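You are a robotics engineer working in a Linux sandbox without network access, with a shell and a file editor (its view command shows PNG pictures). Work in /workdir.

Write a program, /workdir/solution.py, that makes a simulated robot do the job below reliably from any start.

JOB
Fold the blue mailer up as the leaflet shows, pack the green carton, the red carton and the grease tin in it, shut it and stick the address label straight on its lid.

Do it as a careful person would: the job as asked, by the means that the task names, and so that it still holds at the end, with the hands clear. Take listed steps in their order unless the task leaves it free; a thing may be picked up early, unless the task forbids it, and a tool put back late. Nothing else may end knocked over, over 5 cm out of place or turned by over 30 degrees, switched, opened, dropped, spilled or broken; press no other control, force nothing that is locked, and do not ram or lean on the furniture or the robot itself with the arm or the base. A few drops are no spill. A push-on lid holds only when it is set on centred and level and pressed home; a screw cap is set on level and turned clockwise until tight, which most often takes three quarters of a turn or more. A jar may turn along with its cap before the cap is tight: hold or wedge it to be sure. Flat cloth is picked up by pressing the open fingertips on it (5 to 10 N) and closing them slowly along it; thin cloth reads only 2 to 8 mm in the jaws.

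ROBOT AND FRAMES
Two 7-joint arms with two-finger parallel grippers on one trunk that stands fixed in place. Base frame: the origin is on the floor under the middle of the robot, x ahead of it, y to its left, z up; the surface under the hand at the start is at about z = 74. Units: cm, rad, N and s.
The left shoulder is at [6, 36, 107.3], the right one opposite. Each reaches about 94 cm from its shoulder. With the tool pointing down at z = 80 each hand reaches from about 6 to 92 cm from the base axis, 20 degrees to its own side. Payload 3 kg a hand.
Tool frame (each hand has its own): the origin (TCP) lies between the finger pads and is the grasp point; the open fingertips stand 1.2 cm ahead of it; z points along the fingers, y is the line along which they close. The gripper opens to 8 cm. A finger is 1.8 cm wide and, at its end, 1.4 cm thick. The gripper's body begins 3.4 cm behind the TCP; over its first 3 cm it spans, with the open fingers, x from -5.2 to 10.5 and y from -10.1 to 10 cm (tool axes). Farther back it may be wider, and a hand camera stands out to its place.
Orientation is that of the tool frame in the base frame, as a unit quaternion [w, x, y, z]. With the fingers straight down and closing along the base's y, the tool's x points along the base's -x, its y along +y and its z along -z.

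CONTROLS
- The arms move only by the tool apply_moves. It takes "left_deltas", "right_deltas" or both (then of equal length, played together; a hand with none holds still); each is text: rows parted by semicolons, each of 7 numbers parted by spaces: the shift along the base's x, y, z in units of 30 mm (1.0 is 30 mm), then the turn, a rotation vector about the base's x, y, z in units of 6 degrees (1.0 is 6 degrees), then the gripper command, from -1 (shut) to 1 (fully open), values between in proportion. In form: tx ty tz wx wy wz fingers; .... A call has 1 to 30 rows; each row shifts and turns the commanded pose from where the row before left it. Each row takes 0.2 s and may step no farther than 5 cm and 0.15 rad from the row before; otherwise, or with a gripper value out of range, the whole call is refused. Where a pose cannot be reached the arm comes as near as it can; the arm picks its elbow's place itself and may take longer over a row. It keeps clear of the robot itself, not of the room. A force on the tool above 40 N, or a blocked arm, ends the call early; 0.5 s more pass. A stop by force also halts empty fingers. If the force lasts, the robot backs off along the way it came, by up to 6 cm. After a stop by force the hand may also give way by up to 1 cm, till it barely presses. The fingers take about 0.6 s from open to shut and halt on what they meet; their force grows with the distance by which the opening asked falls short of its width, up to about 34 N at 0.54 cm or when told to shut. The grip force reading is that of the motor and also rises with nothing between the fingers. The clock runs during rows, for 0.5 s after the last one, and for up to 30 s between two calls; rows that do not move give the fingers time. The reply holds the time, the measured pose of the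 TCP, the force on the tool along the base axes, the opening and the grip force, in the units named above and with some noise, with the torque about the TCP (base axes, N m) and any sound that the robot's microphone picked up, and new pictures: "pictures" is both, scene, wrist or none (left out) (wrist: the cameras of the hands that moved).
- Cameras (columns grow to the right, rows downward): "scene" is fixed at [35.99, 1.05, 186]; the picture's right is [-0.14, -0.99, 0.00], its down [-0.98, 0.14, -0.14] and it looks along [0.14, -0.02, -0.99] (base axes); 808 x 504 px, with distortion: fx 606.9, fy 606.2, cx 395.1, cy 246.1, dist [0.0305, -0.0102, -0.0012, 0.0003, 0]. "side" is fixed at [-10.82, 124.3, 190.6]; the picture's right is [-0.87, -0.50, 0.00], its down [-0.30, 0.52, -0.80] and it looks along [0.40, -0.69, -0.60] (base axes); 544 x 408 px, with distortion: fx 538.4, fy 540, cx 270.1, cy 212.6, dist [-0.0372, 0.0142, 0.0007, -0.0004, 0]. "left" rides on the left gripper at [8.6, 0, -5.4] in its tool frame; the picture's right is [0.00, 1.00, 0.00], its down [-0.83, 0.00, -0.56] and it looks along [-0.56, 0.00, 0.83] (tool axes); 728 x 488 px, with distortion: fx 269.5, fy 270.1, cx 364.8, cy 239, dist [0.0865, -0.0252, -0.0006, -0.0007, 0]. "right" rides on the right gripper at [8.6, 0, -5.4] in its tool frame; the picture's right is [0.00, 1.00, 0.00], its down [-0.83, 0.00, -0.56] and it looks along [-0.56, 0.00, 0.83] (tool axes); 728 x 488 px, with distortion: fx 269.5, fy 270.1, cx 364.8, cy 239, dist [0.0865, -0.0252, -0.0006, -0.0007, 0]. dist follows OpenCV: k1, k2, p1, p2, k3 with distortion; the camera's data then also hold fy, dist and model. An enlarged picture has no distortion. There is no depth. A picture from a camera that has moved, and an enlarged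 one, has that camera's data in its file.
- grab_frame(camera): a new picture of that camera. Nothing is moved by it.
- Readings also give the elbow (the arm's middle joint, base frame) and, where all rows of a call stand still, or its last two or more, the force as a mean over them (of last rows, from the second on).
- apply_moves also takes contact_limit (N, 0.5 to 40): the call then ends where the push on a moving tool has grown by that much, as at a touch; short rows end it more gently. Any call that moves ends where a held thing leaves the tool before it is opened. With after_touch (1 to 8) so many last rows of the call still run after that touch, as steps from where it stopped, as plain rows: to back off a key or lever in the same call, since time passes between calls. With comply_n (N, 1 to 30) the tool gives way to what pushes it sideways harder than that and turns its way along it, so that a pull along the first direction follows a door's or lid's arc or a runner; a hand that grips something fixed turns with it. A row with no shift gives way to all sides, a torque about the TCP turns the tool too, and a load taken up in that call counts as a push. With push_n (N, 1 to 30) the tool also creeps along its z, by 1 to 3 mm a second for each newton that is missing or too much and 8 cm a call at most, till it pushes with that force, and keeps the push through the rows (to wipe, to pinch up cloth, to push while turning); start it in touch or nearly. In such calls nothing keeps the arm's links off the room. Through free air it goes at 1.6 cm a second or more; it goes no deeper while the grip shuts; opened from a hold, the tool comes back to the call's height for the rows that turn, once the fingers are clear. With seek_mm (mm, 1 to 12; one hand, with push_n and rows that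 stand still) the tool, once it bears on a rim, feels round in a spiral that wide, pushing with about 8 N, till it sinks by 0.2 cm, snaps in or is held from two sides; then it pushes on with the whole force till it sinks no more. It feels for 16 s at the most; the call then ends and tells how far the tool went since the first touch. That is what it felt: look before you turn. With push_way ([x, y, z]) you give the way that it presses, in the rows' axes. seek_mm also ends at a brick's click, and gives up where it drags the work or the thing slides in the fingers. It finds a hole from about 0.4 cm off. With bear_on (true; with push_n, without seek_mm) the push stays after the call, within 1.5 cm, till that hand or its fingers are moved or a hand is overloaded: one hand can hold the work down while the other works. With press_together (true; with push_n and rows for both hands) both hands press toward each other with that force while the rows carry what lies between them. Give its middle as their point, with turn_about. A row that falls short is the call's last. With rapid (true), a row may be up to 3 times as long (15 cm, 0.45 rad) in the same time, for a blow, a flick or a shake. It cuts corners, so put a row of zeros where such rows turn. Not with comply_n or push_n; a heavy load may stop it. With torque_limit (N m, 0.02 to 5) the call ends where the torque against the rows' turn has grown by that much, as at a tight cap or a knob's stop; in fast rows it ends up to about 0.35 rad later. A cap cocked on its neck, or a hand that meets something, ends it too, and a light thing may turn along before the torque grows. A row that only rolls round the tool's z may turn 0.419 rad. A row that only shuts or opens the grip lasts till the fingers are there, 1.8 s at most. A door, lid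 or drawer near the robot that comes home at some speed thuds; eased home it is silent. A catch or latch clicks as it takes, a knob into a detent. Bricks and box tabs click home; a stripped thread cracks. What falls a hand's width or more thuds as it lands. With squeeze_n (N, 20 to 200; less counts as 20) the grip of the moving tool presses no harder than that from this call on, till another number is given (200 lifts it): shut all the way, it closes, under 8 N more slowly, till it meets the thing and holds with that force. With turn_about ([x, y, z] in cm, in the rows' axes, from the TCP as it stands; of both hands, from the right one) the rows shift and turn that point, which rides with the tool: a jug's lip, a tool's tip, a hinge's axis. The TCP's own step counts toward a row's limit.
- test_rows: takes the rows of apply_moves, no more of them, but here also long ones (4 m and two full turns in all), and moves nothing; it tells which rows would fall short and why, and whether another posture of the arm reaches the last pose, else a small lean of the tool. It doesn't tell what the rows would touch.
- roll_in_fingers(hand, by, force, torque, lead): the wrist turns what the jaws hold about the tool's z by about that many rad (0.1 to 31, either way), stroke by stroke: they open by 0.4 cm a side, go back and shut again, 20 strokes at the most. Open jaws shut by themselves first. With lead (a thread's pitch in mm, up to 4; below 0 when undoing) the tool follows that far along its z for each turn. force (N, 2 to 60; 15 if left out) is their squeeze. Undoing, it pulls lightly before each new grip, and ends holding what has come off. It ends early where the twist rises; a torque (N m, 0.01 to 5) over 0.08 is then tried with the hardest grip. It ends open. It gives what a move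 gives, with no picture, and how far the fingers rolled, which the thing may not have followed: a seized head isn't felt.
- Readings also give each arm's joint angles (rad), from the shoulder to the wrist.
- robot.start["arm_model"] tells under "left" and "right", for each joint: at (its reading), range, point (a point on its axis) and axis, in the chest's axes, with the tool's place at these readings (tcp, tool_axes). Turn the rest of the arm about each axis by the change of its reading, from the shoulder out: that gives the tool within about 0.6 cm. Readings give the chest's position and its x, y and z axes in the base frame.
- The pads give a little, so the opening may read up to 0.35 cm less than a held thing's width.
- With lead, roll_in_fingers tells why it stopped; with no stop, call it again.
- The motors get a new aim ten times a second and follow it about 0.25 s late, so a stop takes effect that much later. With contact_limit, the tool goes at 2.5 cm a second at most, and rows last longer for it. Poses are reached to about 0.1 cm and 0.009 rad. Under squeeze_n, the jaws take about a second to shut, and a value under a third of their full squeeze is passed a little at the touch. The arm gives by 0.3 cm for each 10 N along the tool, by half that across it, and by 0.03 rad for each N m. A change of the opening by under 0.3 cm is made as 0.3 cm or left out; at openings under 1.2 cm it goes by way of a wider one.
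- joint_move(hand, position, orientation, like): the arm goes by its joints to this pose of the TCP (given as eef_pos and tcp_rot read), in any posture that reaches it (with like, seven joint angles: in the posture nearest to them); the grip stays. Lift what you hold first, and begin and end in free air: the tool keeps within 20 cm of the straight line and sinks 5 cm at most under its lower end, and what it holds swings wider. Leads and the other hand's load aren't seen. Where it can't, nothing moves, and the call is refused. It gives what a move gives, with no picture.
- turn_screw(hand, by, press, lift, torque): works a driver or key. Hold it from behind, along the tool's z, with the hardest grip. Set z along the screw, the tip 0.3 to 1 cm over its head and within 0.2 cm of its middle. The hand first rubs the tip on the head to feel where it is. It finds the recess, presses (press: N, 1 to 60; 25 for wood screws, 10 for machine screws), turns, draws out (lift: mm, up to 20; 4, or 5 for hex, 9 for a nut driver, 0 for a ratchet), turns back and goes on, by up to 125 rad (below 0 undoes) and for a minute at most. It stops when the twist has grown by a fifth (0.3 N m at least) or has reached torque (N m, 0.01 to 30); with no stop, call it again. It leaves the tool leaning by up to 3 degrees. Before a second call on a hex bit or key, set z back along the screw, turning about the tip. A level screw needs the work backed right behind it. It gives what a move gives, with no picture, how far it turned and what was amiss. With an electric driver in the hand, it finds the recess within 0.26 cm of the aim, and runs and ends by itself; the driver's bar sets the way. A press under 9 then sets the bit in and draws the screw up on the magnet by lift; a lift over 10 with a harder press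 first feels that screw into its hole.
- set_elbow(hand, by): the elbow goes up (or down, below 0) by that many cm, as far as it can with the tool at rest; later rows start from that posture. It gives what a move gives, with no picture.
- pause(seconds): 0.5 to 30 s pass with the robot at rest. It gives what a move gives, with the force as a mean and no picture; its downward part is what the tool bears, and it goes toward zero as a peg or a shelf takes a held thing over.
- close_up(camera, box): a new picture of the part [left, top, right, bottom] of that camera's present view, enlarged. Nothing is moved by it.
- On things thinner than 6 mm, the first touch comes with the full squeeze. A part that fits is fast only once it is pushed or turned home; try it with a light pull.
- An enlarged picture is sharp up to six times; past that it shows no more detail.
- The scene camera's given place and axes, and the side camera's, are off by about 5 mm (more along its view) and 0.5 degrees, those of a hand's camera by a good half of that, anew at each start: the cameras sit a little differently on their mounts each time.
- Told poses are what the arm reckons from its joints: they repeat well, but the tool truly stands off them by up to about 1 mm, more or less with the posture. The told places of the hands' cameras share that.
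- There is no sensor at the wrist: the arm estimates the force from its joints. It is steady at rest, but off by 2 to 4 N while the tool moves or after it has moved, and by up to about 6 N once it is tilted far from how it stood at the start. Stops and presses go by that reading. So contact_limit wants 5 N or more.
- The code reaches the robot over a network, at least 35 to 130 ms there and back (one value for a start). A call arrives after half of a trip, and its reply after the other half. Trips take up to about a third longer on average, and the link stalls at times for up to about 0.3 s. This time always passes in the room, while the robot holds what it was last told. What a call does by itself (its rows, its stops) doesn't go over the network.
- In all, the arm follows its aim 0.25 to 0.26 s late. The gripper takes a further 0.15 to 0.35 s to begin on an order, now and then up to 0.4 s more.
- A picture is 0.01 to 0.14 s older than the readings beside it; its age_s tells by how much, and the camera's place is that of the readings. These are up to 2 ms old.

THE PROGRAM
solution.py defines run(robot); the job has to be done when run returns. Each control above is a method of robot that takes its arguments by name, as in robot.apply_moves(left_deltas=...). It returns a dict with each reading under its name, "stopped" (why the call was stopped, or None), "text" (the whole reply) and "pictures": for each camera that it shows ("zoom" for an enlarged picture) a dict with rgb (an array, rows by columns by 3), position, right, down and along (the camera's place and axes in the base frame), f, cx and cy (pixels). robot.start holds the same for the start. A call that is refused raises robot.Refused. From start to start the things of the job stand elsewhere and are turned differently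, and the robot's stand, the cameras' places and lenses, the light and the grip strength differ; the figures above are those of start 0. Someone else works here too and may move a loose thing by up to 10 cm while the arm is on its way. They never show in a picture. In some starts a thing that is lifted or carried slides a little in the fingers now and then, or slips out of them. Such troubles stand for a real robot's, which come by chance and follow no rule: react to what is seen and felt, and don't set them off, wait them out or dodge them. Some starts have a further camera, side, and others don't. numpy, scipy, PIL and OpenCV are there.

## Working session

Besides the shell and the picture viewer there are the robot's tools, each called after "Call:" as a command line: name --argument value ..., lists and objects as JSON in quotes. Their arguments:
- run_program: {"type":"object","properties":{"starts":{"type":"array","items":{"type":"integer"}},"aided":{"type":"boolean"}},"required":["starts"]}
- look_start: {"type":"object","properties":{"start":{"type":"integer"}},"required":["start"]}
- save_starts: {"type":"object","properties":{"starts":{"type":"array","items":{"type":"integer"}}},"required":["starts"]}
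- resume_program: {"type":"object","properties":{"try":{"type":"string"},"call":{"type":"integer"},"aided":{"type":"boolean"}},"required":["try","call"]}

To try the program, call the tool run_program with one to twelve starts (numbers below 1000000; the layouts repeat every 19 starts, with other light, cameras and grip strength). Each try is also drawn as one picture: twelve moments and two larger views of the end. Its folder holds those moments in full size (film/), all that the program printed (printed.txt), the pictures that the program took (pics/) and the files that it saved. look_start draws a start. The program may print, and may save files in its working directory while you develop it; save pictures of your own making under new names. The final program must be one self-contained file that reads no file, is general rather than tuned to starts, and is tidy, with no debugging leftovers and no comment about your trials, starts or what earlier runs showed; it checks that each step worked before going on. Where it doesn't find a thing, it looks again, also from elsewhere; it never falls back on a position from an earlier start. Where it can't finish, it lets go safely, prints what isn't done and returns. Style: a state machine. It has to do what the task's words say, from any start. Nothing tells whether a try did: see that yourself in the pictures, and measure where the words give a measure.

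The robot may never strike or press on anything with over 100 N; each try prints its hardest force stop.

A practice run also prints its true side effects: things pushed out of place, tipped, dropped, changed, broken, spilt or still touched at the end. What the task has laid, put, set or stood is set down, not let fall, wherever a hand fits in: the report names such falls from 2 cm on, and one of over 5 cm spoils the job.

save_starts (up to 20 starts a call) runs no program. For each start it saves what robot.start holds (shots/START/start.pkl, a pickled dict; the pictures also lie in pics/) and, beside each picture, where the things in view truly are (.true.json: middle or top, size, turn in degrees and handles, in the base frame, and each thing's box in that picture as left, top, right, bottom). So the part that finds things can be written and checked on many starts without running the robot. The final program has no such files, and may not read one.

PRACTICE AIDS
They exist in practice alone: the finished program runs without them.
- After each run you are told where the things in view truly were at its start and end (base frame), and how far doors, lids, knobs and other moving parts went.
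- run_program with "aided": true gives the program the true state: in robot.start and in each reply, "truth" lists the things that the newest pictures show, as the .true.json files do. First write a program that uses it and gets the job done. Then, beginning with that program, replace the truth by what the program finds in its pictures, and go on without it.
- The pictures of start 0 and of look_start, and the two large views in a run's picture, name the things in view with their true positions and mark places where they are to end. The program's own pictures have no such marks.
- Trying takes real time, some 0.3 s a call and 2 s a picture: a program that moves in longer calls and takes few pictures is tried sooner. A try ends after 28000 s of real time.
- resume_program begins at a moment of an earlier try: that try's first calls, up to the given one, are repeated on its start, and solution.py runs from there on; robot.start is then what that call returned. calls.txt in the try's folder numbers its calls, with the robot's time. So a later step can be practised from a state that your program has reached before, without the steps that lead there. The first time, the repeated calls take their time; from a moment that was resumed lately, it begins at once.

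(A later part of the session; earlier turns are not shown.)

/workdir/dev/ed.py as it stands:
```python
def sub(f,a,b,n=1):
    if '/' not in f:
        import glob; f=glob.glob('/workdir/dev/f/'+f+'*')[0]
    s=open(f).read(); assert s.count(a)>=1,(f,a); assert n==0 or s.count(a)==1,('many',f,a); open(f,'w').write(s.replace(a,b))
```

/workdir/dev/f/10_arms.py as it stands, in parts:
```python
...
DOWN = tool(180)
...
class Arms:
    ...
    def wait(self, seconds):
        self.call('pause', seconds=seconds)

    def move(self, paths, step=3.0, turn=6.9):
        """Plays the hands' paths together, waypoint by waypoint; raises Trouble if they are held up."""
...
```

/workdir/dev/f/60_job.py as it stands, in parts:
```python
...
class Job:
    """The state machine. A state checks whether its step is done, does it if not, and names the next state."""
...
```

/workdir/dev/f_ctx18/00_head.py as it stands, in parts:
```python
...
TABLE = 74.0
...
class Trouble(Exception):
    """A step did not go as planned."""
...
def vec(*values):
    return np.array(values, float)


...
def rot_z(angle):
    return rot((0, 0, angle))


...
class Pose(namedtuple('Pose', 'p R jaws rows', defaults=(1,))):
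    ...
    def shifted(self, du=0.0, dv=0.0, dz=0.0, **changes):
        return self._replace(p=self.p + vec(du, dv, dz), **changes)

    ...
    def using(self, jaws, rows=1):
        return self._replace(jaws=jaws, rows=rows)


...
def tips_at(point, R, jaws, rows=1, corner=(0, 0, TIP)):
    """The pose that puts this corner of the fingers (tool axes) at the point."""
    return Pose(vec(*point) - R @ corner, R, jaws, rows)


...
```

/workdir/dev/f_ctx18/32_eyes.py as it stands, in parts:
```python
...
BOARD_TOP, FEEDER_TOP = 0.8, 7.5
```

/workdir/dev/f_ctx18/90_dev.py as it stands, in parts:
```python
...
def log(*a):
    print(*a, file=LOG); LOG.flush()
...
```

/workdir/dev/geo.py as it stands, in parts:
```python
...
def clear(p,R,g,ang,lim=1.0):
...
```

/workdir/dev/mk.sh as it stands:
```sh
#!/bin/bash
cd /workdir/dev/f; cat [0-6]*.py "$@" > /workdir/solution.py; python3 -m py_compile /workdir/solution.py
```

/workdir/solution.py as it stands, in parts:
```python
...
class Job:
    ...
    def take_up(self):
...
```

```bash
cd /workdir; grep -v '^CAL\|^STATE\|LOOK' runs/143_start93/log.txt | grep 'FIND\|==\|TROUBLE\|DROP\|make_room:\|changed\|Trace' | cut -c1-120 | head -120
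```

```text
== pick call 1
      FIND green carton 3 (array([61.02, 40.8 , 76.5 ]), 263.8, 1.5) ([61.0, 40.8, 75.6], -96.0, 0)
== take_up call 4
      FIND green carton 2 (array([60.98, 40.8 , 76.55]), 264.2, 1.5) ([61.0, 40.8, 75.6], -96.0, 0)
      FIND green carton 2 (array([60.99, 40.58, 76.29]), 264.0, 1.5) ([61.0, 40.8, 75.6], -96.0, 0)
DROPPED 1
== recover call 17
== place call 25
== pick call 25
      FIND green carton 3 (array([59.34, 40.71, 76.49]), 263.9, 1.5) ([59.4, 40.7, 75.6], -96.0, 0)
== take_up call 28
      FIND green carton 2 (array([59.29, 40.71, 76.51]), 264.4, 1.5) ([59.4, 40.7, 75.6], -96.0, 0)
      FIND green carton 2 (array([59.28, 40.53, 76.45]), 264.0, 1.5) ([59.4, 40.7, 75.6], -96.0, 0)
#36 t=425 take_up:1738 | l e0.82 F0,0,2 o6.15 el28,35 stopped in row 9 (left hand): the force on the tool changed by as 
TROUBLE the green carton is not in the left hand
== recover call 37
== make_room call 45
      FIND green carton 3 (array([59.34, 40.7 , 76.49]), 263.9, 1.5) ([59.4, 40.7, 75.6], -96.0, 0)
      FIND red carton 3 (array([53.24, 41.63, 76.39]), 263.8, 1.5) ([53.2, 41.6, 75.6], -96.0, 0)
      FIND address label 3 None ([50.1, -26.1, 81.5], -121.0, 0)
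      FIND grease tin 3 None ([45.7, 42.4, 75.6], -96.0, 0)
#55 t=442 make_room:1783 | l e0.06 F1,0,1 o0.00 el24,35 
#56 t=448 make_room:1784 | l e0.97 F1,0,3 o0.00 el28,35 stopped in row 28 (left hand): the force on the tool changed by 
#57 t=452 make_room:1785 | l e0.09 F-3,0,9 o0.00 el30,35 
#58 t=454 make_room:1786 | l e0.16 F2,1,2 o0.00 el23,35 
== pick call 62
      FIND green carton 3 (array([62.21, 40.77, 76.51]), -96.2, 1.5) ([62.2, 40.8, 75.6], -96.0, 0)
== take_up call 65
      FIND green carton 2 (array([62.19, 40.79, 76.53]), 264.0, 1.5) ([62.2, 40.8, 75.6], -96.0, 0)
      FIND green carton 2 (array([62.16, 40.6 , 76.44]), 264.0, 1.5) ([62.2, 40.8, 75.6], -96.0, 0)
DROPPED 2
== recover call 78
== place call 86
== pick call 86
      FIND green carton 3 (array([58.57, 40.7 , 79.74]), 84.5, 5.0) ([57.2, 41.2, 76.6], -96.0, 25)
      FIND green carton 2 (array([57.98, 41.13, 76.4 ]), 263.9, 1.5) ([57.2, 41.2, 76.6], -96.0, 25)
== take_up call 96
      FIND green carton 2 (array([57.31, 40.75, 75.93]), 264.1, 1.5) ([57.2, 41.2, 76.6], -96.0, 25)
      FIND green carton 2 (array([57.43, 40.62, 75.95]), -94.4, 1.5) ([57.2, 41.2, 76.6], -96.0, 25)
#104 t=497 take_up:1738 | l e0.82 F0,1,3 o6.21 el28,34 stopped in row 9 (left hand): the force on the tool changed by as
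TROUBLE the green carton is not in the left hand
== recover call 105
== make_room call 113
      FIND green carton 3 (array([58.04, 41.6 , 75.86]), -96.0, 1.5) ([57.8, 41.2, 76.4], -96.0, 21)
      FIND red carton 3 (array([53.22, 41.66, 76.31]), 263.8, 1.5) ([53.2, 41.6, 75.6], -96.0, 0)
      FIND address label 3 None ([50.1, -26.1, 81.5], -121.0, 0)
      FIND grease tin 3 None ([45.7, 42.4, 75.6], -96.0, 0)
#123 t=514 make_room:1783 | l e0.07 F1,0,2 o0.00 el23,34 
#124 t=519 make_room:1784 | l e2.34 F2,1,3 o0.00 el27,34 stopped in row 23 (left hand): the force on the tool changed by
#125 t=524 make_room:1785 | l e1.39 F-1,0,7 o0.00 el29,34 
#126 t=525 make_room:1786 | l e0.26 F0,1,0 o0.00 el22,35 
== pick call 130
      FIND green carton 3 (array([59.07, 41.26, 76.38]), 263.9, 1.5) ([59.1, 41.2, 75.6], -96.0, 0)
== take_up call 133
      FIND green carton 2 (array([59.03, 41.22, 76.55]), -95.8, 1.5) ([59.1, 41.2, 75.6], -96.0, 0)
      FIND green carton 2 (array([58.99, 41.08, 76.4 ]), 263.7, 1.5) ([59.1, 41.2, 75.6], -96.0, 0)
#141 t=537 take_up:1738 | l e0.80 F0,0,2 o6.21 el28,35 stopped in row 9 (left hand): the force on the tool changed by as
TROUBLE the green carton is not in the left hand
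== recover call 142
== make_room call 150
      FIND green carton 3 (array([59.05, 41.23, 76.5 ]), 263.9, 1.5) ([59.1, 41.2, 75.6], -96.0, 0)
      FIND red carton 3 (array([53.22, 41.63, 76.41]), 264.0, 1.5) ([53.2, 41.6, 75.6], -96.0, 0)
      FIND address label 3 None ([50.1, -26.1, 81.5], -121.0, 0)
      FIND grease tin 3 None ([45.7, 42.4, 75.6], -96.0, 0)
#160 t=554 make_room:1783 | l e0.07 F1,0,2 o0.00 el24,34 
#161 t=560 make_room:1784 | l e0.98 F-1,0,2 o0.00 el28,34 stopped in row 28 (left hand): the force on the tool changed b
#162 t=564 make_room:1785 | l e0.09 F-1,0,6 o0.00 el30,34 
#163 t=566 make_room:1786 | l e0.23 F0,1,0 o0.00 el23,35 
== pick call 167
      FIND green carton 3 (array([61.88, 41.27, 76.53]), -96.0, 1.5) ([61.9, 41.3, 75.6], -96.0, 0)
== take_up call 170
      FIND green carton 2 (array([61.85, 41.28, 76.56]), -95.6, 1.5) ([61.9, 41.3, 75.6], -96.0, 0)
      FIND green carton 2 (array([61.83, 41.09, 76.37]), 264.3, 1.5) ([61.9, 41.3, 75.6], -96.0, 0)
DROPPED 3
== recover call 183
== place call 191
== pick call 191
      FIND green carton 3 (array([50.06, 41.83, 76.25]), 283.7, 1.5) ([49.9, 41.1, 77.2], -76.0, 0)
== take_up call 194
      FIND green carton 2 (array([49.93, 40.98, 77.75]), -75.8, 1.5) ([49.9, 41.1, 77.2], -76.0, 0)
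      FIND green carton 2 (array([50.1 , 40.72, 77.11]), -75.3, 1.5) ([49.9, 41.1, 77.2], -76.0, 0)
#202 t=605 take_up:1738 | l e0.83 F0,0,2 o6.15 el25,34 stopped in row 9 (left hand): the force on the tool changed by as
DROPPED 4
== recover call 207
```

```bash
cd /workdir; cat > dev/c7.py <<'E'
import random
RNG = random.Random(5)
CASES = [(53 + RNG.uniform(-8, 8), 41 + RNG.uniform(-9, 1), RNG.uniform(-30, 60), 2.6 + RNG.uniform(0, 4)) for _ in range(12)]
_place = Job.place; K = [0]
def place(self):
    A = self.arms
    if 'left' in A.held and A.held['left'].name == 'green carton':
        if K[0] >= len(CASES): raise Halt
        x, y, turn, h = CASES[K[0]]; K[0] += 1
        R = rot_z(-96 + turn) @ DOWN
        p = tips_at(vec(x, y, TABLE + BOARD_TOP + 0.7 + h) + R[:, 0] * 0.95, R, 4.3)
        A.move({'left': [p.shifted(dz=7), p]})
        A.move({'left': [p.using(7, 4)]}); A.wait(.5)
        log('DROPPED', K[0], 'visits', dict(self.visits)); self.visits.clear()
        raise Trouble('dev slip')
    return _place(self)
Job.place = place
def custom(self):
    return 'pick'
E
python3 dev/res.py runs/141_start93 164 dev/c7.py STOP=wing
```

```text
pick 164 [57.01, -0.02, -89.76]
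```

Call:
resume_program --try "141_start93" --call 164 --aided true

```text
start 93: the program ran to its end; ended at 891 s after 452 calls; force stops 1, the hardest at 40 N; side effects: order kit was dropped, not set down; green carton was let fall 7 cm into its place; picture: runs/144_start93/film.png
truly, at the start (base frame, cm): blue mailer middle [46.3, 6.4, 74.1], turned -72.0 degrees; green carton middle [61.0, 40.8, 75.6], turned -96.0 degrees; blue mailer inside top [46.6, 6.5, 74.3], turned -72.0 degrees; red carton middle [53.3, 41.6, 75.6], turned -96.0 degrees; grease tin middle [45.7, 42.4, 75.6], turned -96.0 degrees; address label middle [50.1, -26.1, 81.5], turned -121.0 degrees; order board middle [53.1, 41.6, 74.4], turned -96.0 degrees; blue mailer right front ear middle [41.3, -7.8, 74.1], turned to -0.0 degrees (shut 90.0, open 0.0); blue mailer front wall middle [37.6, 3.6, 74.1], turned to 0.0 degrees (shut 90.0, open 0.0); blue mailer right outer wall middle [50.3, -6.3, 74.1], turned to -0.0 degrees (shut 90.0, open 0.0); blue mailer right wall top middle [51.4, -9.9, 74.1], turned to 0.0 degrees (shut 90.0, open 0.0); blue mailer right inner wall middle [52.5, -13.5, 74.1], turned to 0.0 degrees (shut 90.0, open 0.0); blue mailer right back ear middle [58.4, -2.4, 74.1], turned to 0.0 degrees (shut 90.0, open 0.0); blue mailer left inner wall middle [40.0, 26.2, 74.1], turned to 0.0 degrees (shut 90.0, open 0.0); blue mailer back wall middle [54.9, 9.1, 74.1], turned to -0.0 degrees (shut 90.0, open 0.0); orange towel middle [69.8, 61.0, 75.9], its own corners [[66.8, 56.2, 74.3], [61.2, 64.6, 74.3], [64.7, 65.9, 78.0], [82.1, 52.5, 74.3]], 36% lying open
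truly, at the end (base frame, cm): blue mailer middle [57.0, 0.0, 74.1], turned -90.0 degrees; green carton middle [47.5, 32.9, 75.3], turned 82.0 degrees; blue mailer inside top [57.4, 0.0, 74.3], turned -90.0 degrees; red carton middle [53.4, 41.4, 75.6], turned -99.0 degrees; grease tin middle [46.0, 42.1, 75.6], turned -97.0 degrees; address label middle [50.1, -26.1, 81.5], turned -121.0 degrees; label feeder middle [53.8, -28.3, 77.7], turned -121.0 degrees; order board middle [53.4, 41.2, 74.4], turned -97.0 degrees; blue mailer left lid wing middle [62.5, 11.3, 86.5], turned to 0.1 degrees (shut 90.0, open 0.0); blue mailer right lid wing middle [62.6, -11.2, 86.5], turned to 1.3 degrees (shut 90.0, open 0.0); teal swim shirt middle [73.7, -52.9, 77.2], its own corners (two of the hem, then the upper outer ends) [[81.6, -52.5, 74.1], [74.4, -53.3, 74.1], [68.8, -43.1, 74.1], [79.2, -60.6, 74.1]], the middle of its top edge [65.3, -50.7, 74.5], 21% lying open; blue mailer right wall top middle [57.1, -9.5, 81.0], turned to 92.4 degrees (shut 90.0, open 0.0); blue mailer left wall top middle [57.0, 9.5, 81.1], turned to 87.4 degrees (shut 90.0, open 0.0); blue mailer tuck flap middle [62.5, 0.0, 95.1], turned to 1.0 degrees (shut 90.0, open 0.0); orange towel middle [69.8, 61.0, 75.9], its own corners [[66.8, 56.2, 74.3], [61.2, 64.6, 74.3], [64.7, 65.9, 78.0], [82.1, 52.5, 74.3]], 36% lying open; blue mailer right outer wall middle [57.1, -9.9, 77.6], turned to 89.6 degrees (shut 90.0, open 0.0)
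truly, parts that move: blue mailer right front ear turns from 90 (shut) to 0 (open) degrees: -0 at the start, -0 to -0 on the way, -0 at the end; blue mailer front wall turns from 90 (shut) to 0 (open) degrees: 0 at the start, 0 to 89.6 on the way, 89.6 at the end; blue mailer right outer wall turns from 90 (shut) to 0 (open) degrees: -0 at the start, -0 to 89.6 on the way, 89.6 at the end; blue mailer right wall top turns from 90 (shut) to 0 (open) degrees: 0 at the start, 0 to 92.4 on the way, 92.4 at the end; blue mailer right inner wall turns from 90 (shut) to 0 (open) degrees: 0 at the start, 0 to 0 on the way, 0 at the end; blue mailer right back ear turns from 90 (shut) to 0 (open) degrees: 0 at the start, 0 to 0 on the way, 0 at the end; blue mailer left inner wall turns from 90 (shut) to 0 (open) degrees: 0 at the start, 0 to 92 on the way, 92 at the end; blue mailer back wall turns from 90 (shut) to 0 (open) degrees: -0 at the start, -0 to 90 on the way, 90 at the end
place: dev slip
place: dev slip
take_up: the green carton is not in the left hand
take_up: the green carton is not in the left hand
place: dev slip
place: dev slip
place: dev slip
place: dev slip
place: dev slip
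take_up: the green carton does not stay in sight and in place
place: dev slip
take_up: the green carton is not in the left hand
place: dev slip
place: dev slip
place: dev slip
place: dev slip
Not done: pack the green carton, pack the red carton, pack the grease tin, shut the lid, stick the label
```

```bash
cd /workdir; grep -v '^CAL\|^STATE\|LOOK' runs/144_start93/log.txt | grep -A1 'DROP\|== pick\|TROUBLE\|Trace' | grep 'DROP\|FIND\|TROUBLE\|Trace' | sed 's/array//; s/      FIND green carton//' | cut -c1-120 | head -120
```

```text
 3 (([61.02, 40.8 , 76.5 ]), 263.8, 1.5) ([61.0, 40.8, 75.6], -96.0, 0)
DROPPED 1 visits {'survey': 1, 'pick': 1, 'take_up': 1, 'place': 1}
 3 (([55.12, 40.11, 76.41]), -54.2, 1.5) ([54.9, 39.5, 77.2], -54.0, 0)
DROPPED 2 visits {'place': 2, 'recover': 1, 'pick': 1, 'take_up': 1}
 3 (([57.72, 41.49, 77.82]), 238.5, 1.5) ([57.5, 41.4, 76.7], -121.0, 16)
TROUBLE the green carton is not in the left hand
 3 (([60.35, 41.2 , 76.49]), 245.8, 1.5) ([60.4, 41.2, 75.6], -114.0, 0)
TROUBLE the green carton is not in the left hand
 3 (([63.42, 41.  , 76.51]), -114.2, 1.5) ([63.5, 41.0, 75.6], -114.0, 0)
DROPPED 3 visits {'place': 2, 'recover': 3, 'pick': 3, 'take_up': 3, 'make_room': 2}
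 3 (([60.26, 38.7 , 76.96]), 131.8, 1.5) ([60.1, 38.6, 76.4], 134.0, 10)
DROPPED 4 visits {'place': 2, 'recover': 1, 'pick': 1, 'take_up': 1}
 3 (([52.28, 34.58, 76.78]), 103.5, 1.5) ([52.2, 34.6, 76.2], 106.0, 18)
DROPPED 5 visits {'place': 2, 'recover': 1, 'pick': 1, 'take_up': 1}
 3 (([46.45, 34.87, 76.06]), 84.1, 1.5) ([46.4, 34.7, 75.4], 84.0, 8)
DROPPED 6 visits {'place': 2, 'recover': 1, 'pick': 1, 'take_up': 1}
 3 (([57.36, 33.99, 76.42]), 123.4, 1.5) ([57.2, 33.9, 76.0], 128.0, 18)
DROPPED 7 visits {'place': 2, 'recover': 1, 'pick': 1, 'take_up': 1}
 3 (([58.92, 32.31, 76.01]), 72.7, 1.5) ([58.9, 32.2, 75.3], 74.0, 7)
TROUBLE the green carton does not stay in sight and in place
 3 (([60.03, 31.65, 76.26]), 79.3, 1.5) ([60.0, 31.7, 75.3], 80.0, 7)
DROPPED 8 visits {'place': 2, 'recover': 2, 'pick': 2, 'take_up': 2, 'make_room': 1}
 3 (([51.23, 34.57, 76.34]), 153.9, 1.5) ([51.3, 34.5, 75.4], 153.0, 9)
TROUBLE the green carton is not in the left hand
 3 (([53.79, 32.78, 75.98]), 167.3, 1.5) ([53.8, 32.8, 75.2], 168.0, 9)
DROPPED 9 visits {'place': 2, 'recover': 2, 'pick': 2, 'take_up': 2, 'make_room': 1}
 3 (([49.98, 42.68, 75.67]), 103.5, 1.5) ([49.8, 41.8, 77.2], 103.0, 0)
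DROPPED 10 visits {'place': 2, 'recover': 1, 'pick': 1, 'take_up': 1}
 3 (([48.22, 41.7 , 77.96]), 115.7, 1.5) ([48.2, 41.6, 77.2], 116.0, 0)
DROPPED 11 visits {'place': 2, 'recover': 1, 'pick': 1, 'take_up': 1}
 3 (([59.21, 34.9 , 77.19]), 87.1, 1.5) ([59.2, 35.1, 75.6], 87.0, 0)
DROPPED 12 visits {'place': 2, 'recover': 1, 'pick': 1, 'take_up': 1}
 3 (([47.41, 32.98, 75.97]), 81.9, 1.5) ([47.4, 32.9, 75.3], 81.0, 7)
```

```bash
cd /workdir; grep -v '^CAL\|^STATE\|LOOK' runs/144_start93/log.txt | grep -B6 -A3 'passed its limit\|stay in sight' | cut -c1-170
```

```text
      FIND green carton 3 (array([58.92, 32.31, 76.01]), 72.7, 1.5) ([58.9, 32.2, 75.3], 74.0, 7)
== take_up call 249
#250 t=676 hover_over:1761 | l e0.14 F0,1,2 o6.18 el20,31 
      FIND green carton 2 (array([59.21, 31.65, 75.8 ]), 76.7, 1.5) ([59.3, 32.0, 75.3], 76.0, 7)
#253 t=677 hover_over:1761 | l e0.10 F1,1,2 o6.18 el25,29 
      FIND green carton 2 None ([59.5, 31.9, 75.3], 78.0, 7)
TROUBLE the green carton does not stay in sight and in place
== recover call 255
#256 t=680 withdraw:2033 | l e0.00 F1,1,1 o8.00 el25,29 
#257 t=681 withdraw:2033 | l e0.06 F0,0,1 o8.00 el23,30 
--
== make_room call 317
      FIND green carton 3 (array([53.44, 33.23, 76.22]), 166.8, 1.5) ([53.5, 33.2, 75.3], 167.0, 9)
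      FIND red carton 3 (array([53.12, 41.69, 76.11]), 261.2, 1.5) ([53.1, 41.6, 75.6], -99.0, 0)
      FIND grease tin 3 (array([45.56, 42.56, 76.07]), 90.0, 1.6) ([45.6, 42.3, 75.6], -97.0, 0)
#327 t=748 make_room:1783 | l e0.08 F-1,0,3 o0.00 el20,35 
#328 t=753 make_room:1784 | l e1.51 F0,1,2 o0.00 el26,34 stopped in row 26 (left hand): the force on the tool changed by as much as was asked; the comma
#329 t=754 make_room:1785 | l e2.67 F0,0,9 o0.00 el26,34 stopped in row 4 (left hand): the force on the tool passed its limit at 40 N (the readings are 
#330 t=756 make_room:1786 | l e0.12 F1,0,0 o0.00 el17,35 
#331 t=758 stand_back:1410 | l e0.03 F0,-1,2 o0.00 el12,37 | r e0.05 F1,0,1 o4.47 el12,-37 
== pick call 334
```

```bash
cd /workdir; dev/mk.sh; awk 'length>120' solution.py; grep -n 'def pick' solution.py; sed -n '/def pick/,/def place/p' solution.py; python3 -m pyflakes solution.py 2>/dev/null
```

```text
1695:    def pick(self):
    def pick(self):
        """Finds the next of the goods and, unless it lies in the mailer, gets it ready to be taken up."""
        name = self.next_good()
        if not name:
            return 'wing'
        self.expect('lid')
        good = self.good = self.eyes.seek(GOODS[name], self.places[name])
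        if good:
            self.places[name] = good.spot()
        inside = self.is_at_mailer(self.places[name])
        if not inside and self.move_box(self.bench.room_for(self.places[name]), 2.5):
            return 'pick'
        if good and good.stands() and self.topple(name, good, inside):
            return 'pick'
        if inside:
            self.tick_off(f'pack the {name}')
            return 'pick'
        if not good:
            raise Trouble(f'the {name} is not seen')
        return 'take_up'

    def topple(self, name, good, inside):
        """Lays down a carton that has fallen on its edge, by a fingertip on its top; tells if it did stand."""
        def on_top(thing):
            return tips_at((*thing.top[:2], TABLE + thing.height - 0.3), tool(180, 15 * inside), 0)

        self.arms.move({'left': [on_top(good).shifted(-4, 0, 14)]}, **FAST)
        good = self.eyes.find(GOODS[name], good.spot(), ['left'])
        stood = bool(good and good.stands())
        if stood:
            way = rot_z(good.yaw)[:, 1]
            way *= np.sign(way @ (self.mailer.origin - good.top)) * (1 if inside else -1)
            self.arms.move({'left': [on_top(good).shifted(dz=7), on_top(good).shifted(dz=2.2)]})
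            stood = self.arms.touch_down('left', on_top(good), 0.1, 5) > 0.01
            end = self.arms.aim['left'].shifted(*(0.55 * good.height * way), rows=10)
            self.arms.move({'left': [end, end.shifted(dz=3), end.shifted(-4, 0, 14)]})
        self.stand_back()
        return stood

    def take_up(self):
        name = self.next_good()
        pose = self.hover_over(name, self.good)
        self.arms.move({'left': [pose.shifted(dz=6), pose.shifted(dz=3.5)]})
        if self.arms.touch_down('left', pose, 0.4, 10) > 0.5:               # it may lie on another one
            pose = pose.shifted(dz=GOOD_HEIGHT)
        self.arms.move({'left': [pose, pose.using(4.3, 5)]})
        self.arms.confirm_hold('left', name, 4.55, 5.3)
        self.arms.move({'left': [pose.shifted(dz=2, jaws=4.3, rows=3), pose.shifted(dz=9, jaws=4.3)]})
        return 'place'

    def hover_over(self, name, good):
        """Comes down over the thing till it is twice seen in the same place, and gives the pose to grip it in."""
        slot, yaw = SLOTS[name], -20.0
        for height in (14, 6, 6, 6, 6, None):
            top = vec(*good.top[:2], self.bench.height_at(good.top) + GOOD_HEIGHT)
            if name == 'grease tin':                            # leaning away, the hand reaches nearer
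                self.lean = np.interp(top[0], (27, 42), (18, 0))
                R = tool(0, self.lean)
            else:
                self.lean, yaw = 0.0, wrap(good.yaw, np.clip(yaw - 90, -130, -95), 180)
                R = rot_z(yaw) @ DOWN
            pose = tips_at(top - rise(slot.depth) + R[:, 0] * slot.off_centre, R, 6.2)
            if height is None:
                break
            if height == 6 and np.linalg.norm((pose.shifted(dz=6).p - self.arms.aim['left'].p)) < 0.6:
                return pose
            self.arms.move({'left': [pose.shifted(dz=height)]}, **FAST)
            good = self.eyes.find(GOODS[name], top, ['left'])
            if not good or good.stands() or self.is_at_mailer(good.top):
                break
            self.places[name] = good.top
        raise Trouble(f'the {name} does not stay in sight and in place')

    def make_room(self):
        """Draws a thing that could not be taken up away from the other goods, by a fingertip on its top."""
        def room_at(point):
            return min(point[0] - self.bench.edge + 5, *(np.linalg.norm((point - other)[:2]) for other in crowd))

        if 'left' in self.arms.held:
            return 'place'
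        name = self.next_good()
        seen = {other: self.eyes.find(GOODS[other], self.places[name]) for other in SLOTS}
        good = seen.pop(name)
        crowd = [other.top for other in seen.values() if other] + [self.mailer.origin]
        if not good or self.is_at_mailer(good.top) or room_at(good.top) > 10:
            return 'pick'
        way = max((3 * rot_z(angle)[:, 0] for angle in range(0, 360, 20)), key=lambda way: room_at(good.top + way))
        lowest = tips_at((*good.top[:2], self.bench.height_at(good.top) + 0.6), tool(90), 0)
        self.arms.move({'left': [lowest.shifted(dz=14), lowest.shifted(dz=8.5)]}, **FAST)
        if self.arms.touch_down('left', lowest, 0.3, 5) > 0.01:
            self.arms.wipe('left', way, 7)
        self.arms.move({'left': [self.arms.aim['left'].shifted(dz=12)]})
        self.stand_back()
        return 'pick'

    def place(self):
```

```bash
cd /workdir/dev; python3 - <<'E'
from ed import sub
sub('60','''    def take_up(self):
''','''    def take_up(self):
        """Grips the thing that was found across its width, and lifts it."""
''')
E
cd ..; dev/mk.sh; cp solution.py dev/final5.py; wc -l solution.py
```

```text
2049 solution.py
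```

Call:
run_program --starts '[97,98,99,100,101,102,103,104,105,106,107,108]'

```text
start 97: the program ran to its end; ended at 749 s after 373 calls; force stops 0; side effects: none; picture: runs/145_start97/film.png
truly, at the start (base frame, cm): blue mailer middle [50.7, -6.4, 74.1], turned -97.0 degrees; green carton middle [51.4, 27.6, 75.6], turned 86.0 degrees; blue mailer inside top [51.1, -6.5, 74.3], turned -97.0 degrees; red carton middle [59.2, 27.0, 75.6], turned 86.0 degrees; grease tin middle [66.8, 26.4, 75.6], turned 86.0 degrees; address label middle [62.2, -43.7, 81.5], turned -81.0 degrees; order board middle [59.4, 26.9, 74.4], turned 86.0 degrees; blue mailer left inner wall middle [53.1, 14.3, 74.1], turned to 0.0 degrees (shut 90.0, open 0.0); blue mailer left wall top middle [52.7, 10.6, 74.1], turned to 0.0 degrees (shut 90.0, open 0.0); blue mailer left outer wall middle [52.3, 6.8, 74.1], turned to -0.0 degrees (shut 90.0, open 0.0); blue mailer right outer wall middle [49.2, -19.6, 74.1], turned to -0.0 degrees (shut 90.0, open 0.0); blue mailer right back ear middle [58.3, -19.4, 74.1], turned to 0.0 degrees (shut 90.0, open 0.0); blue mailer right wall top middle [48.8, -23.4, 74.1], turned to 0.0 degrees (shut 90.0, open 0.0); blue mailer left back ear middle [61.0, 4.5, 74.1], turned to 0.0 degrees (shut 90.0, open 0.0); blue mailer back wall middle [59.8, -7.5, 74.1], turned to -0.0 degrees (shut 90.0, open 0.0); blue mailer right inner wall middle [48.4, -27.1, 74.1], turned to 0.0 degrees (shut 90.0, open 0.0)
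truly, at the end (base frame, cm): blue mailer middle [56.5, -1.5, 74.1], turned -88.0 degrees; green carton middle [57.4, -4.5, 75.1], turned -177.0 degrees; blue mailer inside top [56.9, -1.5, 74.3], turned -88.0 degrees; red carton middle [57.1, 1.5, 75.1], turned -178.0 degrees; grease tin middle [56.4, -1.4, 76.7], turned -92.0 degrees; address label middle [56.7, -3.5, 81.0], turned -88.0 degrees; label feeder middle [66.5, -43.0, 77.7], turned -81.0 degrees; order board middle [59.4, 26.9, 74.4], turned 86.0 degrees; orange towel middle [74.7, 46.0, 75.9], its own corners [[71.8, 41.2, 74.3], [66.1, 49.6, 74.3], [69.7, 50.9, 78.0], [87.1, 37.6, 74.3]], 36% lying open; blue mailer right wall top middle [56.9, -11.0, 81.1], turned to 84.1 degrees (shut 90.0, open 0.0); blue mailer left wall top middle [56.2, 8.0, 81.1], turned to 81.5 degrees (shut 90.0, open 0.0); blue mailer right outer wall middle [56.9, -11.3, 77.6], turned to 89.6 degrees (shut 90.0, open 0.0); blue mailer right lid wing middle [57.0, -10.1, 78.3], turned to 91.7 degrees (shut 90.0, open 0.0); blue mailer right inner wall middle [56.9, -10.6, 77.7], turned to 95.3 degrees (shut 90.0, open 0.0); blue mailer right front ear middle [53.7, -11.1, 77.5], turned to 89.5 degrees (shut 90.0, open 0.0); blue mailer right back ear middle [60.0, -10.9, 77.4], turned to 89.5 degrees (shut 90.0, open 0.0)
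truly, parts that move: blue mailer left inner wall turns from 90 (shut) to 0 (open) degrees: 0 at the start, 0 to 112.2 on the way, 97.8 at the end; blue mailer left wall top turns from 90 (shut) to 0 (open) degrees: 0 at the start, -0.5 to 93.6 on the way, 81.5 at the end; blue mailer left outer wall turns from 90 (shut) to 0 (open) degrees: -0 at the start, -0 to 90.3 on the way, 89.7 at the end; blue mailer right outer wall turns from 90 (shut) to 0 (open) degrees: -0 at the start, -0 to 90.4 on the way, 89.6 at the end; blue mailer right back ear turns from 90 (shut) to 0 (open) degrees: 0 at the start, -1.2 to 145.6 on the way, 89.5 at the end; blue mailer right wall top turns from 90 (shut) to 0 (open) degrees: 0 at the start, 0 to 98.3 on the way, 84.1 at the end; blue mailer left back ear turns from 90 (shut) to 0 (open) degrees: 0 at the start, -3 to 140.2 on the way, 89.5 at the end; blue mailer back wall turns from 90 (shut) to 0 (open) degrees: -0 at the start, -0 to 91.1 on the way, 90.9 at the end

start 98: the program ran to its end; ended at 738 s after 412 calls; force stops 0; side effects: none; picture: runs/145_start98/film.png
truly, at the start (base frame, cm): blue mailer middle [35.5, 7.5, 74.1], turned -100.0 degrees; green carton middle [50.4, 41.0, 75.6], turned -81.0 degrees; blue mailer inside top [35.9, 7.5, 74.3], turned -100.0 degrees; red carton middle [42.7, 39.8, 75.6], turned -81.0 degrees; grease tin middle [35.2, 38.7, 75.6], turned -81.0 degrees; address label middle [45.2, -31.0, 81.5], turned -99.0 degrees; blue mailer tuck flap middle [61.8, 2.8, 74.1], turned to -0.0 degrees (shut 90.0, open 0.0); blue mailer lid middle [53.3, 4.4, 74.1], turned to -0.0 degrees (shut 90.0, open 0.0); blue mailer right lid wing middle [51.3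, -6.7, 74.1], turned to 0.0 degrees (shut 90.0, open 0.0); order board middle [42.5, 39.8, 74.4], turned -81.0 degrees; mailer leaflet middle [90.4, 7.3, 87.3], turned -98.0 degrees; blue mailer left lid wing middle [55.3, 15.4, 74.1], turned to 0.0 degrees (shut 90.0, open 0.0); orange towel middle [59.8, 61.0, 75.9], its own corners [[56.8, 56.2, 74.3], [51.2, 64.6, 74.3], [54.7, 65.9, 78.0], [72.1, 52.5, 74.3]], 36% lying open; blue mailer back wall middle [44.5, 5.9, 74.1], turned to -0.0 degrees (shut 90.0, open 0.0); blue mailer right back ear middle [42.3, -5.9, 74.1], turned to 0.0 degrees (shut 90.0, open 0.0); blue mailer left inner wall middle [39.2, 28.0, 74.1], turned to 0.0 degrees (shut 90.0, open 0.0)
truly, at the end (base frame, cm): blue mailer middle [57.2, 0.5, 74.1], turned -86.0 degrees; green carton middle [58.2, -2.5, 75.1], turned 3.0 degrees; red carton middle [57.9, 3.6, 75.1], turned 3.0 degrees; grease tin middle [56.9, 0.5, 76.7], turned 102.0 degrees; address label middle [57.5, -1.6, 81.0], turned -86.0 degrees; label feeder middle [49.4, -31.6, 77.7], turned -99.0 degrees; teal swim shirt middle [63.7, -52.9, 77.2], its own corners (two of the hem, then the upper outer ends) [[71.6, -52.5, 74.1], [64.4, -53.3, 74.1], [58.8, -43.1, 74.1], [69.2, -60.6, 74.1]], the middle of its top edge [55.3, -50.7, 74.5], 21% lying open; order board middle [42.5, 39.8, 74.4], turned -81.0 degrees; blue mailer left wall top middle [56.7, 10.0, 81.1], turned to 82.8 degrees (shut 90.0, open 0.0); orange towel middle [59.8, 61.0, 75.9], its own corners [[56.8, 56.2, 74.3], [51.2, 64.6, 74.3], [54.7, 65.9, 78.0], [72.1, 52.5, 74.3]], 36% lying open; blue mailer right wall top middle [57.8, -9.0, 81.1], turned to 81.3 degrees (shut 90.0, open 0.0); blue mailer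 left outer wall middle [56.6, 10.3, 77.6], turned to 89.6 degrees (shut 90.0, open 0.0); blue mailer left back ear middle [59.7, 10.1, 77.4], turned to 89.5 degrees (shut 90.0, open 0.0); blue mailer left inner wall middle [56.7, 9.6, 77.7], turned to 96.6 degrees (shut 90.0, open 0.0); blue mailer left lid wing middle [56.9, 9.0, 78.3], turned to 93.0 degrees (shut 90.0, open 0.0); blue mailer right outer wall middle [57.8, -9.4, 77.6], turned to 89.7 degrees (shut 90.0, open 0.0)
truly, parts that move: blue mailer tuck flap turns from 90 (shut) to 0 (open) degrees: -0 at the start, -0 to 117.8 on the way, 88.1 at the end; blue mailer lid turns from 90 (shut) to 0 (open) degrees: -0 at the start, -2.4 to 91.5 on the way, 91.5 at the end; blue mailer right lid wing turns from 90 (shut) to 0 (open) degrees: 0 at the start, 0 to 158.8 on the way, 92.7 at the end; blue mailer left lid wing turns from 90 (shut) to 0 (open) degrees: 0 at the start, 0 to 159.3 on the way, 93 at the end; blue mailer back wall turns from 90 (shut) to 0 (open) degrees: -0 at the start, -0 to 91.1 on the way, 90.9 at the end; blue mailer right back ear turns from 90 (shut) to 0 (open) degrees: 0 at the start, -1.2 to 144.7 on the way, 89.5 at the end; blue mailer left inner wall turns from 90 (shut) to 0 (open) degrees: 0 at the start, 0 to 107.2 on the way, 96.6 at the end; blue mailer left back ear turns from 90 (shut) to 0 (open) degrees: 0 at the start, -2.8 to 138.2 on the way, 89.5 at the end
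take_up: the red carton is not in the left hand

start 99: the program ran to its end; ended at 735 s after 389 calls; force stops 0; side effects: none; picture: runs/145_start99/film.png
truly, at the start (base frame, cm): blue mailer middle [41.6, -3.1, 74.1], turned -74.0 degrees; green carton middle [48.9, 30.4, 75.6], turned 96.0 degrees; blue mailer inside top [42.0, -3.0, 74.3], turned -74.0 degrees; red carton middle [56.7, 31.2, 75.6], turned 96.0 degrees; grease tin middle [64.2, 32.0, 75.6], turned 96.0 degrees; address label middle [45.9, -39.8, 81.5], turned -90.0 degrees; order board middle [56.9, 31.3, 74.4], turned 96.0 degrees; blue mailer left inner wall middle [35.8, 16.9, 74.1], turned to 0.0 degrees (shut 90.0, open 0.0); blue mailer left back ear middle [46.9, 11.0, 74.1], turned to 0.0 degrees (shut 90.0, open 0.0); blue mailer left lid wing middle [55.8, 12.8, 74.1], turned to 0.0 degrees (shut 90.0, open 0.0); blue mailer left wall top middle [36.8, 13.3, 74.1], turned to 0.0 degrees (shut 90.0, open 0.0); blue mailer right back ear middle [53.6, -12.1, 74.1], turned to 0.0 degrees (shut 90.0, open 0.0); blue mailer right lid wing middle [62.1, -8.8, 74.1], turned to 0.0 degrees (shut 90.0, open 0.0); blue mailer left outer wall middle [37.9, 9.7, 74.1], turned to -0.0 degrees (shut 90.0, open 0.0); blue mailer right wall top middle [46.5, -19.5, 74.1], turned to 0.0 degrees (shut 90.0, open 0.0); blue mailer right outer wall middle [45.4, -15.8, 74.1], turned to -0.0 degrees (shut 90.0, open 0.0)
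truly, at the end (base frame, cm): blue mailer middle [55.5, 0.0, 74.1], turned -89.0 degrees; green carton middle [56.2, -3.0, 75.1], turned 180.0 degrees; blue mailer inside top [55.9, 0.0, 74.3], turned -89.0 degrees; red carton middle [56.3, 3.0, 75.1], turned -179.0 degrees; grease tin middle [55.2, 0.0, 76.7], turned -85.0 degrees; address label middle [55.8, -1.9, 81.0], turned -89.0 degrees; label feeder middle [50.2, -39.8, 77.7], turned -90.0 degrees; order board middle [56.9, 31.3, 74.4], turned 96.0 degrees; orange towel middle [64.8, 51.0, 75.9], its own corners [[61.8, 46.2, 74.3], [56.2, 54.6, 74.3], [59.7, 55.9, 78.0], [77.1, 42.5, 74.3]], 36% lying open; blue mailer left wall top middle [55.4, 9.6, 81.1], turned to 82.2 degrees (shut 90.0, open 0.0); blue mailer right wall top middle [55.6, -9.5, 81.1], turned to 81.8 degrees (shut 90.0, open 0.0); teal swim shirt middle [68.7, -62.9, 77.2], its own corners (two of the hem, then the upper outer ends) [[76.6, -62.5, 74.1], [69.4, -63.3, 74.1], [63.8, -53.1, 74.1], [74.2, -70.6, 74.1]], the middle of its top edge [60.3, -60.7, 74.5], 21% lying open; blue mailer left outer wall middle [55.4, 9.9, 77.6], turned to 89.6 degrees (shut 90.0, open 0.0); blue mailer right outer wall middle [55.6, -9.8, 77.6], turned to 89.7 degrees (shut 90.0, open 0.0); blue mailer left back ear middle [58.5, 9.6, 77.4], turned to 89.5 degrees (shut 90.0, open 0.0); blue mailer left inner wall middle [55.4, 9.2, 77.7], turned to 97.1 degrees (shut 90.0, open 0.0)
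truly, parts that move: blue mailer left inner wall turns from 90 (shut) to 0 (open) degrees: 0 at the start, 0 to 106.8 on the way, 97.1 at the end; blue mailer left back ear turns from 90 (shut) to 0 (open) degrees: 0 at the start, -2.9 to 139.2 on the way, 89.5 at the end; blue mailer left lid wing turns from 90 (shut) to 0 (open) degrees: 0 at the start, 0 to 159.4 on the way, 94 at the end; blue mailer left wall top turns from 90 (shut) to 0 (open) degrees: 0 at the start, -0.5 to 98.4 on the way, 82.2 at the end; blue mailer right back ear turns from 90 (shut) to 0 (open) degrees: 0 at the start, -1.2 to 143.9 on the way, 89.5 at the end; blue mailer right lid wing turns from 90 (shut) to 0 (open) degrees: 0 at the start, 0 to 158.2 on the way, 92.8 at the end; blue mailer left outer wall turns from 90 (shut) to 0 (open) degrees: -0 at the start, -0 to 90.4 on the way, 89.6 at the end; blue mailer right wall top turns from 90 (shut) to 0 (open) degrees: 0 at the start, -0.1 to 97.1 on the way, 81.8 at the end

start 100: the program ran to its end; ended at 704 s after 477 calls; force stops 0; side effects: none; picture: runs/145_start100/film.png
truly, at the start (base frame, cm): blue mailer middle [46.9, 9.5, 74.1], turned -95.0 degrees; green carton middle [51.8, 42.3, 75.6], turned 82.0 degrees; blue mailer inside top [47.3, 9.4, 74.3], turned -95.0 degrees; red carton middle [59.5, 41.2, 75.6], turned 82.0 degrees; grease tin middle [67.0, 40.2, 75.6], turned 82.0 degrees; address label middle [48.2, -30.2, 81.5], turned -97.0 degrees; blue mailer right back ear middle [54.8, -3.3, 74.1], turned to 0.0 degrees (shut 90.0, open 0.0); blue mailer right lid wing middle [63.9, -3.3, 74.1], turned to 0.0 degrees (shut 90.0, open 0.0); blue mailer right outer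 wall middle [45.8, -3.8, 74.1], turned to -0.0 degrees (shut 90.0, open 0.0); blue mailer back wall middle [56.0, 8.7, 74.1], turned to -0.0 degrees (shut 90.0, open 0.0); blue mailer right wall top middle [45.5, -7.6, 74.1], turned to 0.0 degrees (shut 90.0, open 0.0); blue mailer lid middle [64.9, 7.9, 74.1], turned to -0.0 degrees (shut 90.0, open 0.0); blue mailer right inner wall middle [45.1, -11.3, 74.1], turned to 0.0 degrees (shut 90.0, open 0.0); blue mailer right front ear middle [37.0, -1.8, 74.1], turned to -0.0 degrees (shut 90.0, open 0.0); blue mailer tuck flap middle [73.4, 7.2, 74.1], turned to -0.0 degrees (shut 90.0, open 0.0); order board middle [59.7, 41.2, 74.4], turned 82.0 degrees
truly, at the end (base frame, cm): blue mailer middle [57.1, -0.1, 74.1], turned -90.0 degrees; green carton middle [51.8, 42.3, 75.6], turned 82.0 degrees; blue mailer inside top [57.5, -0.1, 74.3], turned -90.0 degrees; red carton middle [59.5, 41.2, 75.6], turned 82.0 degrees; grease tin middle [67.0, 40.2, 75.6], turned 82.0 degrees; address label middle [48.2, -30.2, 81.5], turned -97.0 degrees; label feeder middle [52.5, -30.7, 77.7], turned -97.0 degrees; order board middle [59.7, 41.2, 74.4], turned 82.0 degrees; blue mailer right lid wing middle [62.8, -11.3, 86.5], turned to 1.3 degrees (shut 90.0, open 0.0); blue mailer left lid wing middle [62.8, 11.2, 86.5], turned to 0.0 degrees (shut 90.0, open 0.0); teal swim shirt middle [68.7, -52.9, 77.2], its own corners (two of the hem, then the upper outer ends) [[76.6, -52.5, 74.1], [69.4, -53.3, 74.1], [63.8, -43.1, 74.1], [74.2, -60.6, 74.1]], the middle of its top edge [60.3, -50.7, 74.5], 21% lying open; blue mailer right wall top middle [57.1, -9.6, 81.0], turned to 92.1 degrees (shut 90.0, open 0.0); blue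 mailer left wall top middle [57.0, 9.5, 81.1], turned to 89.7 degrees (shut 90.0, open 0.0); orange towel middle [64.8, 61.0, 75.9], its own corners [[61.8, 56.2, 74.3], [56.2, 64.6, 74.3], [59.7, 65.9, 78.0], [77.1, 52.5, 74.3]], 36% lying open; blue mailer tuck flap middle [62.8, 0.0, 95.1], turned to 1.0 degrees (shut 90.0, open 0.0); blue mailer right outer wall middle [57.1, -9.9, 77.6], turned to 89.6 degrees (shut 90.0, open 0.0)
truly, parts that move: blue mailer right back ear turns from 90 (shut) to 0 (open) degrees: 0 at the start, -1.2 to 143.5 on the way, 89.5 at the end; blue mailer right lid wing turns from 90 (shut) to 0 (open) degrees: 0 at the start, 0 to 2.7 on the way, 1.3 at the end; blue mailer right outer wall turns from 90 (shut) to 0 (open) degrees: -0 at the start, -0 to 90.4 on the way, 89.6 at the end; blue mailer back wall turns from 90 (shut) to 0 (open) degrees: -0 at the start, -0 to 91 on the way, 89.2 at the end; blue mailer right wall top turns from 90 (shut) to 0 (open) degrees: 0 at the start, 0 to 97.9 on the way, 92.1 at the end; blue mailer lid turns from 90 (shut) to 0 (open) degrees: -0 at the start, -0.1 to 12.9 on the way, 0.6 at the end; blue mailer right inner wall turns from 90 (shut) to 0 (open) degrees: 0 at the start, 0 to 108.4 on the way, 87.2 at the end; blue mailer right front ear turns from 90 (shut) to 0 (open) degrees: -0 at the start, -27.9 to 135.5 on the way, 89.5 at the end
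pick: the green carton is not seen
pick: the green carton is not seen
pick: the green carton is not seen
pick: the green carton is not seen
pick: the green carton is not seen
pick: the green carton is not seen
pick: the green carton is not seen
pick: the green carton is not seen
pick: the green carton is not seen
pick: the green carton is not seen
pick: the green carton is not seen
pick: the green carton is not seen
pick: the green carton is not seen
pick: the green carton is not seen
pick: the green carton is not seen
Not done: pack the green carton, pack the red carton, pack the grease tin, shut the lid, stick the label

start 101: the program ran to its end; ended at 812 s after 427 calls; force stops 0; side effects: none; picture: runs/145_start101/film.png
truly, at the start (base frame, cm): blue mailer middle [56.3, 16.5, 74.1], turned -111.0 degrees; green carton middle [83.4, 45.8, 75.6], turned -93.0 degrees; blue mailer inside top [56.7, 16.4, 74.3], turned -111.0 degrees; red carton middle [75.6, 46.2, 75.6], turned -93.0 degrees; grease tin middle [68.0, 46.6, 75.6], turned -93.0 degrees; address label middle [63.2, -23.8, 81.5], turned -121.0 degrees; blue mailer right lid wing middle [69.1, -0.5, 74.1], turned to 0.0 degrees (shut 90.0, open 0.0); blue mailer right back ear middle [60.4, 2.1, 74.1], turned to 0.0 degrees (shut 90.0, open 0.0); blue mailer left front ear middle [52.3, 30.9, 74.1], turned to -0.0 degrees (shut 90.0, open 0.0); blue mailer left inner wall middle [63.8, 35.9, 74.1], turned to 0.0 degrees (shut 90.0, open 0.0); blue mailer left wall top middle [62.5, 32.4, 74.1], turned to 0.0 degrees (shut 90.0, open 0.0); blue mailer right wall top middle [50.2, 0.6, 74.1], turned to 0.0 degrees (shut 90.0, open 0.0); blue mailer right outer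 wall middle [51.6, 4.1, 74.1], turned to -0.0 degrees (shut 90.0, open 0.0); blue mailer right inner wall middle [48.9, -2.9, 74.1], turned to 0.0 degrees (shut 90.0, open 0.0); blue mailer left outer wall middle [61.1, 28.9, 74.1], turned to -0.0 degrees (shut 90.0, open 0.0); blue mailer lid middle [73.2, 10.0, 74.1], turned to -0.0 degrees (shut 90.0, open 0.0)
truly, at the end (base frame, cm): blue mailer middle [56.9, 0.1, 74.1], turned -90.0 degrees; green carton middle [57.6, -2.9, 75.1], turned 0.0 degrees; blue mailer inside top [57.3, 0.1, 74.3], turned -90.0 degrees; red carton middle [57.6, 3.1, 75.1], turned 0.0 degrees; grease tin middle [56.5, 0.2, 76.7], turned 87.0 degrees; address label middle [57.1, -1.9, 81.0], turned -90.0 degrees; label feeder middle [66.9, -26.1, 77.7], turned -121.0 degrees; order board middle [75.4, 46.2, 74.4], turned -93.0 degrees; blue mailer left wall top middle [56.9, 9.6, 81.1], turned to 81.1 degrees (shut 90.0, open 0.0); blue mailer right wall top middle [56.8, -9.4, 81.1], turned to 81.7 degrees (shut 90.0, open 0.0); teal swim shirt middle [83.7, -47.9, 77.2], its own corners (two of the hem, then the upper outer ends) [[91.6, -47.5, 74.1], [84.4, -48.3, 74.1], [78.8, -38.1, 74.1], [89.2, -55.6, 74.1]], the middle of its top edge [75.3, -45.7, 74.5], 21% lying open; blue mailer left outer wall middle [56.9, 10.0, 77.6], turned to 89.7 degrees (shut 90.0, open 0.0); blue mailer right outer wall middle [56.8, -9.7, 77.6], turned to 89.7 degrees (shut 90.0, open 0.0); blue mailer left inner wall middle [56.9, 9.2, 77.8], turned to 98.3 degrees (shut 90.0, open 0.0); blue mailer left back ear middle [60.0, 9.6, 77.4], turned to 89.5 degrees (shut 90.0, open 0.0); blue mailer left lid wing middle [57.1, 8.6, 78.3], turned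 to 93.8 degrees (shut 90.0, open 0.0)
truly, parts that move: blue mailer right lid wing turns from 90 (shut) to 0 (open) degrees: 0 at the start, 0 to 158 on the way, 92.6 at the end; blue mailer right back ear turns from 90 (shut) to 0 (open) degrees: 0 at the start, -1.2 to 144 on the way, 89.5 at the end; blue mailer left front ear turns from 90 (shut) to 0 (open) degrees: -0 at the start, -23.1 to 132.4 on the way, 89.5 at the end; blue mailer left inner wall turns from 90 (shut) to 0 (open) degrees: 0 at the start, 0 to 110.2 on the way, 98.3 at the end; blue mailer left wall top turns from 90 (shut) to 0 (open) degrees: 0 at the start, -0.5 to 94.3 on the way, 81.1 at the end; blue mailer right wall top turns from 90 (shut) to 0 (open) degrees: 0 at the start, -0.1 to 97.9 on the way, 81.7 at the end; blue mailer right outer wall turns from 90 (shut) to 0 (open) degrees: -0 at the start, -0.2 to 90.4 on the way, 89.7 at the end; blue mailer right inner wall turns from 90 (shut) to 0 (open) degrees: 0 at the start, 0 to 106.4 on the way, 97.6 at the end
take_up: the green carton has slipped out of the left hand

start 102: the program ran to its end; ended at 786 s after 434 calls; force stops 0; side effects: none; picture: runs/145_start102/film.png
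truly, at the start (base frame, cm): blue mailer middle [51.0, 11.7, 74.1], turned -63.0 degrees; green carton middle [58.7, 44.0, 75.6], turned 79.0 degrees; blue mailer inside top [51.3, 11.8, 74.3], turned -63.0 degrees; red carton middle [66.4, 42.6, 75.6], turned 79.0 degrees; grease tin middle [73.8, 41.1, 75.6], turned 79.0 degrees; address label middle [49.0, -30.4, 81.5], turned -67.0 degrees; blue mailer right wall top middle [58.6, -3.6, 74.1], turned to 0.0 degrees (shut 90.0, open 0.0); blue mailer right inner wall middle [60.3, -7.0, 74.1], turned to 0.0 degrees (shut 90.0, open 0.0); blue mailer right outer wall middle [56.9, -0.2, 74.1], turned to -0.0 degrees (shut 90.0, open 0.0); blue mailer right back ear middle [64.4, 4.9, 74.1], turned to 0.0 degrees (shut 90.0, open 0.0); blue mailer right front ear middle [48.3, -3.1, 74.1], turned to -0.0 degrees (shut 90.0, open 0.0); blue mailer left inner wall middle [41.7, 30.3, 74.1], turned to 0.0 degrees (shut 90.0, open 0.0); blue mailer right lid wing middle [72.2, 9.6, 74.1], turned to 0.0 degrees (shut 90.0, open 0.0); blue mailer left wall top middle [43.4, 27.0, 74.1], turned to 0.0 degrees (shut 90.0, open 0.0); blue mailer back wall middle [59.1, 15.7, 74.1], turned to -0.0 degrees (shut 90.0, open 0.0); blue mailer left outer wall middle [45.1, 23.6, 74.1], turned to -0.0 degrees (shut 90.0, open 0.0)
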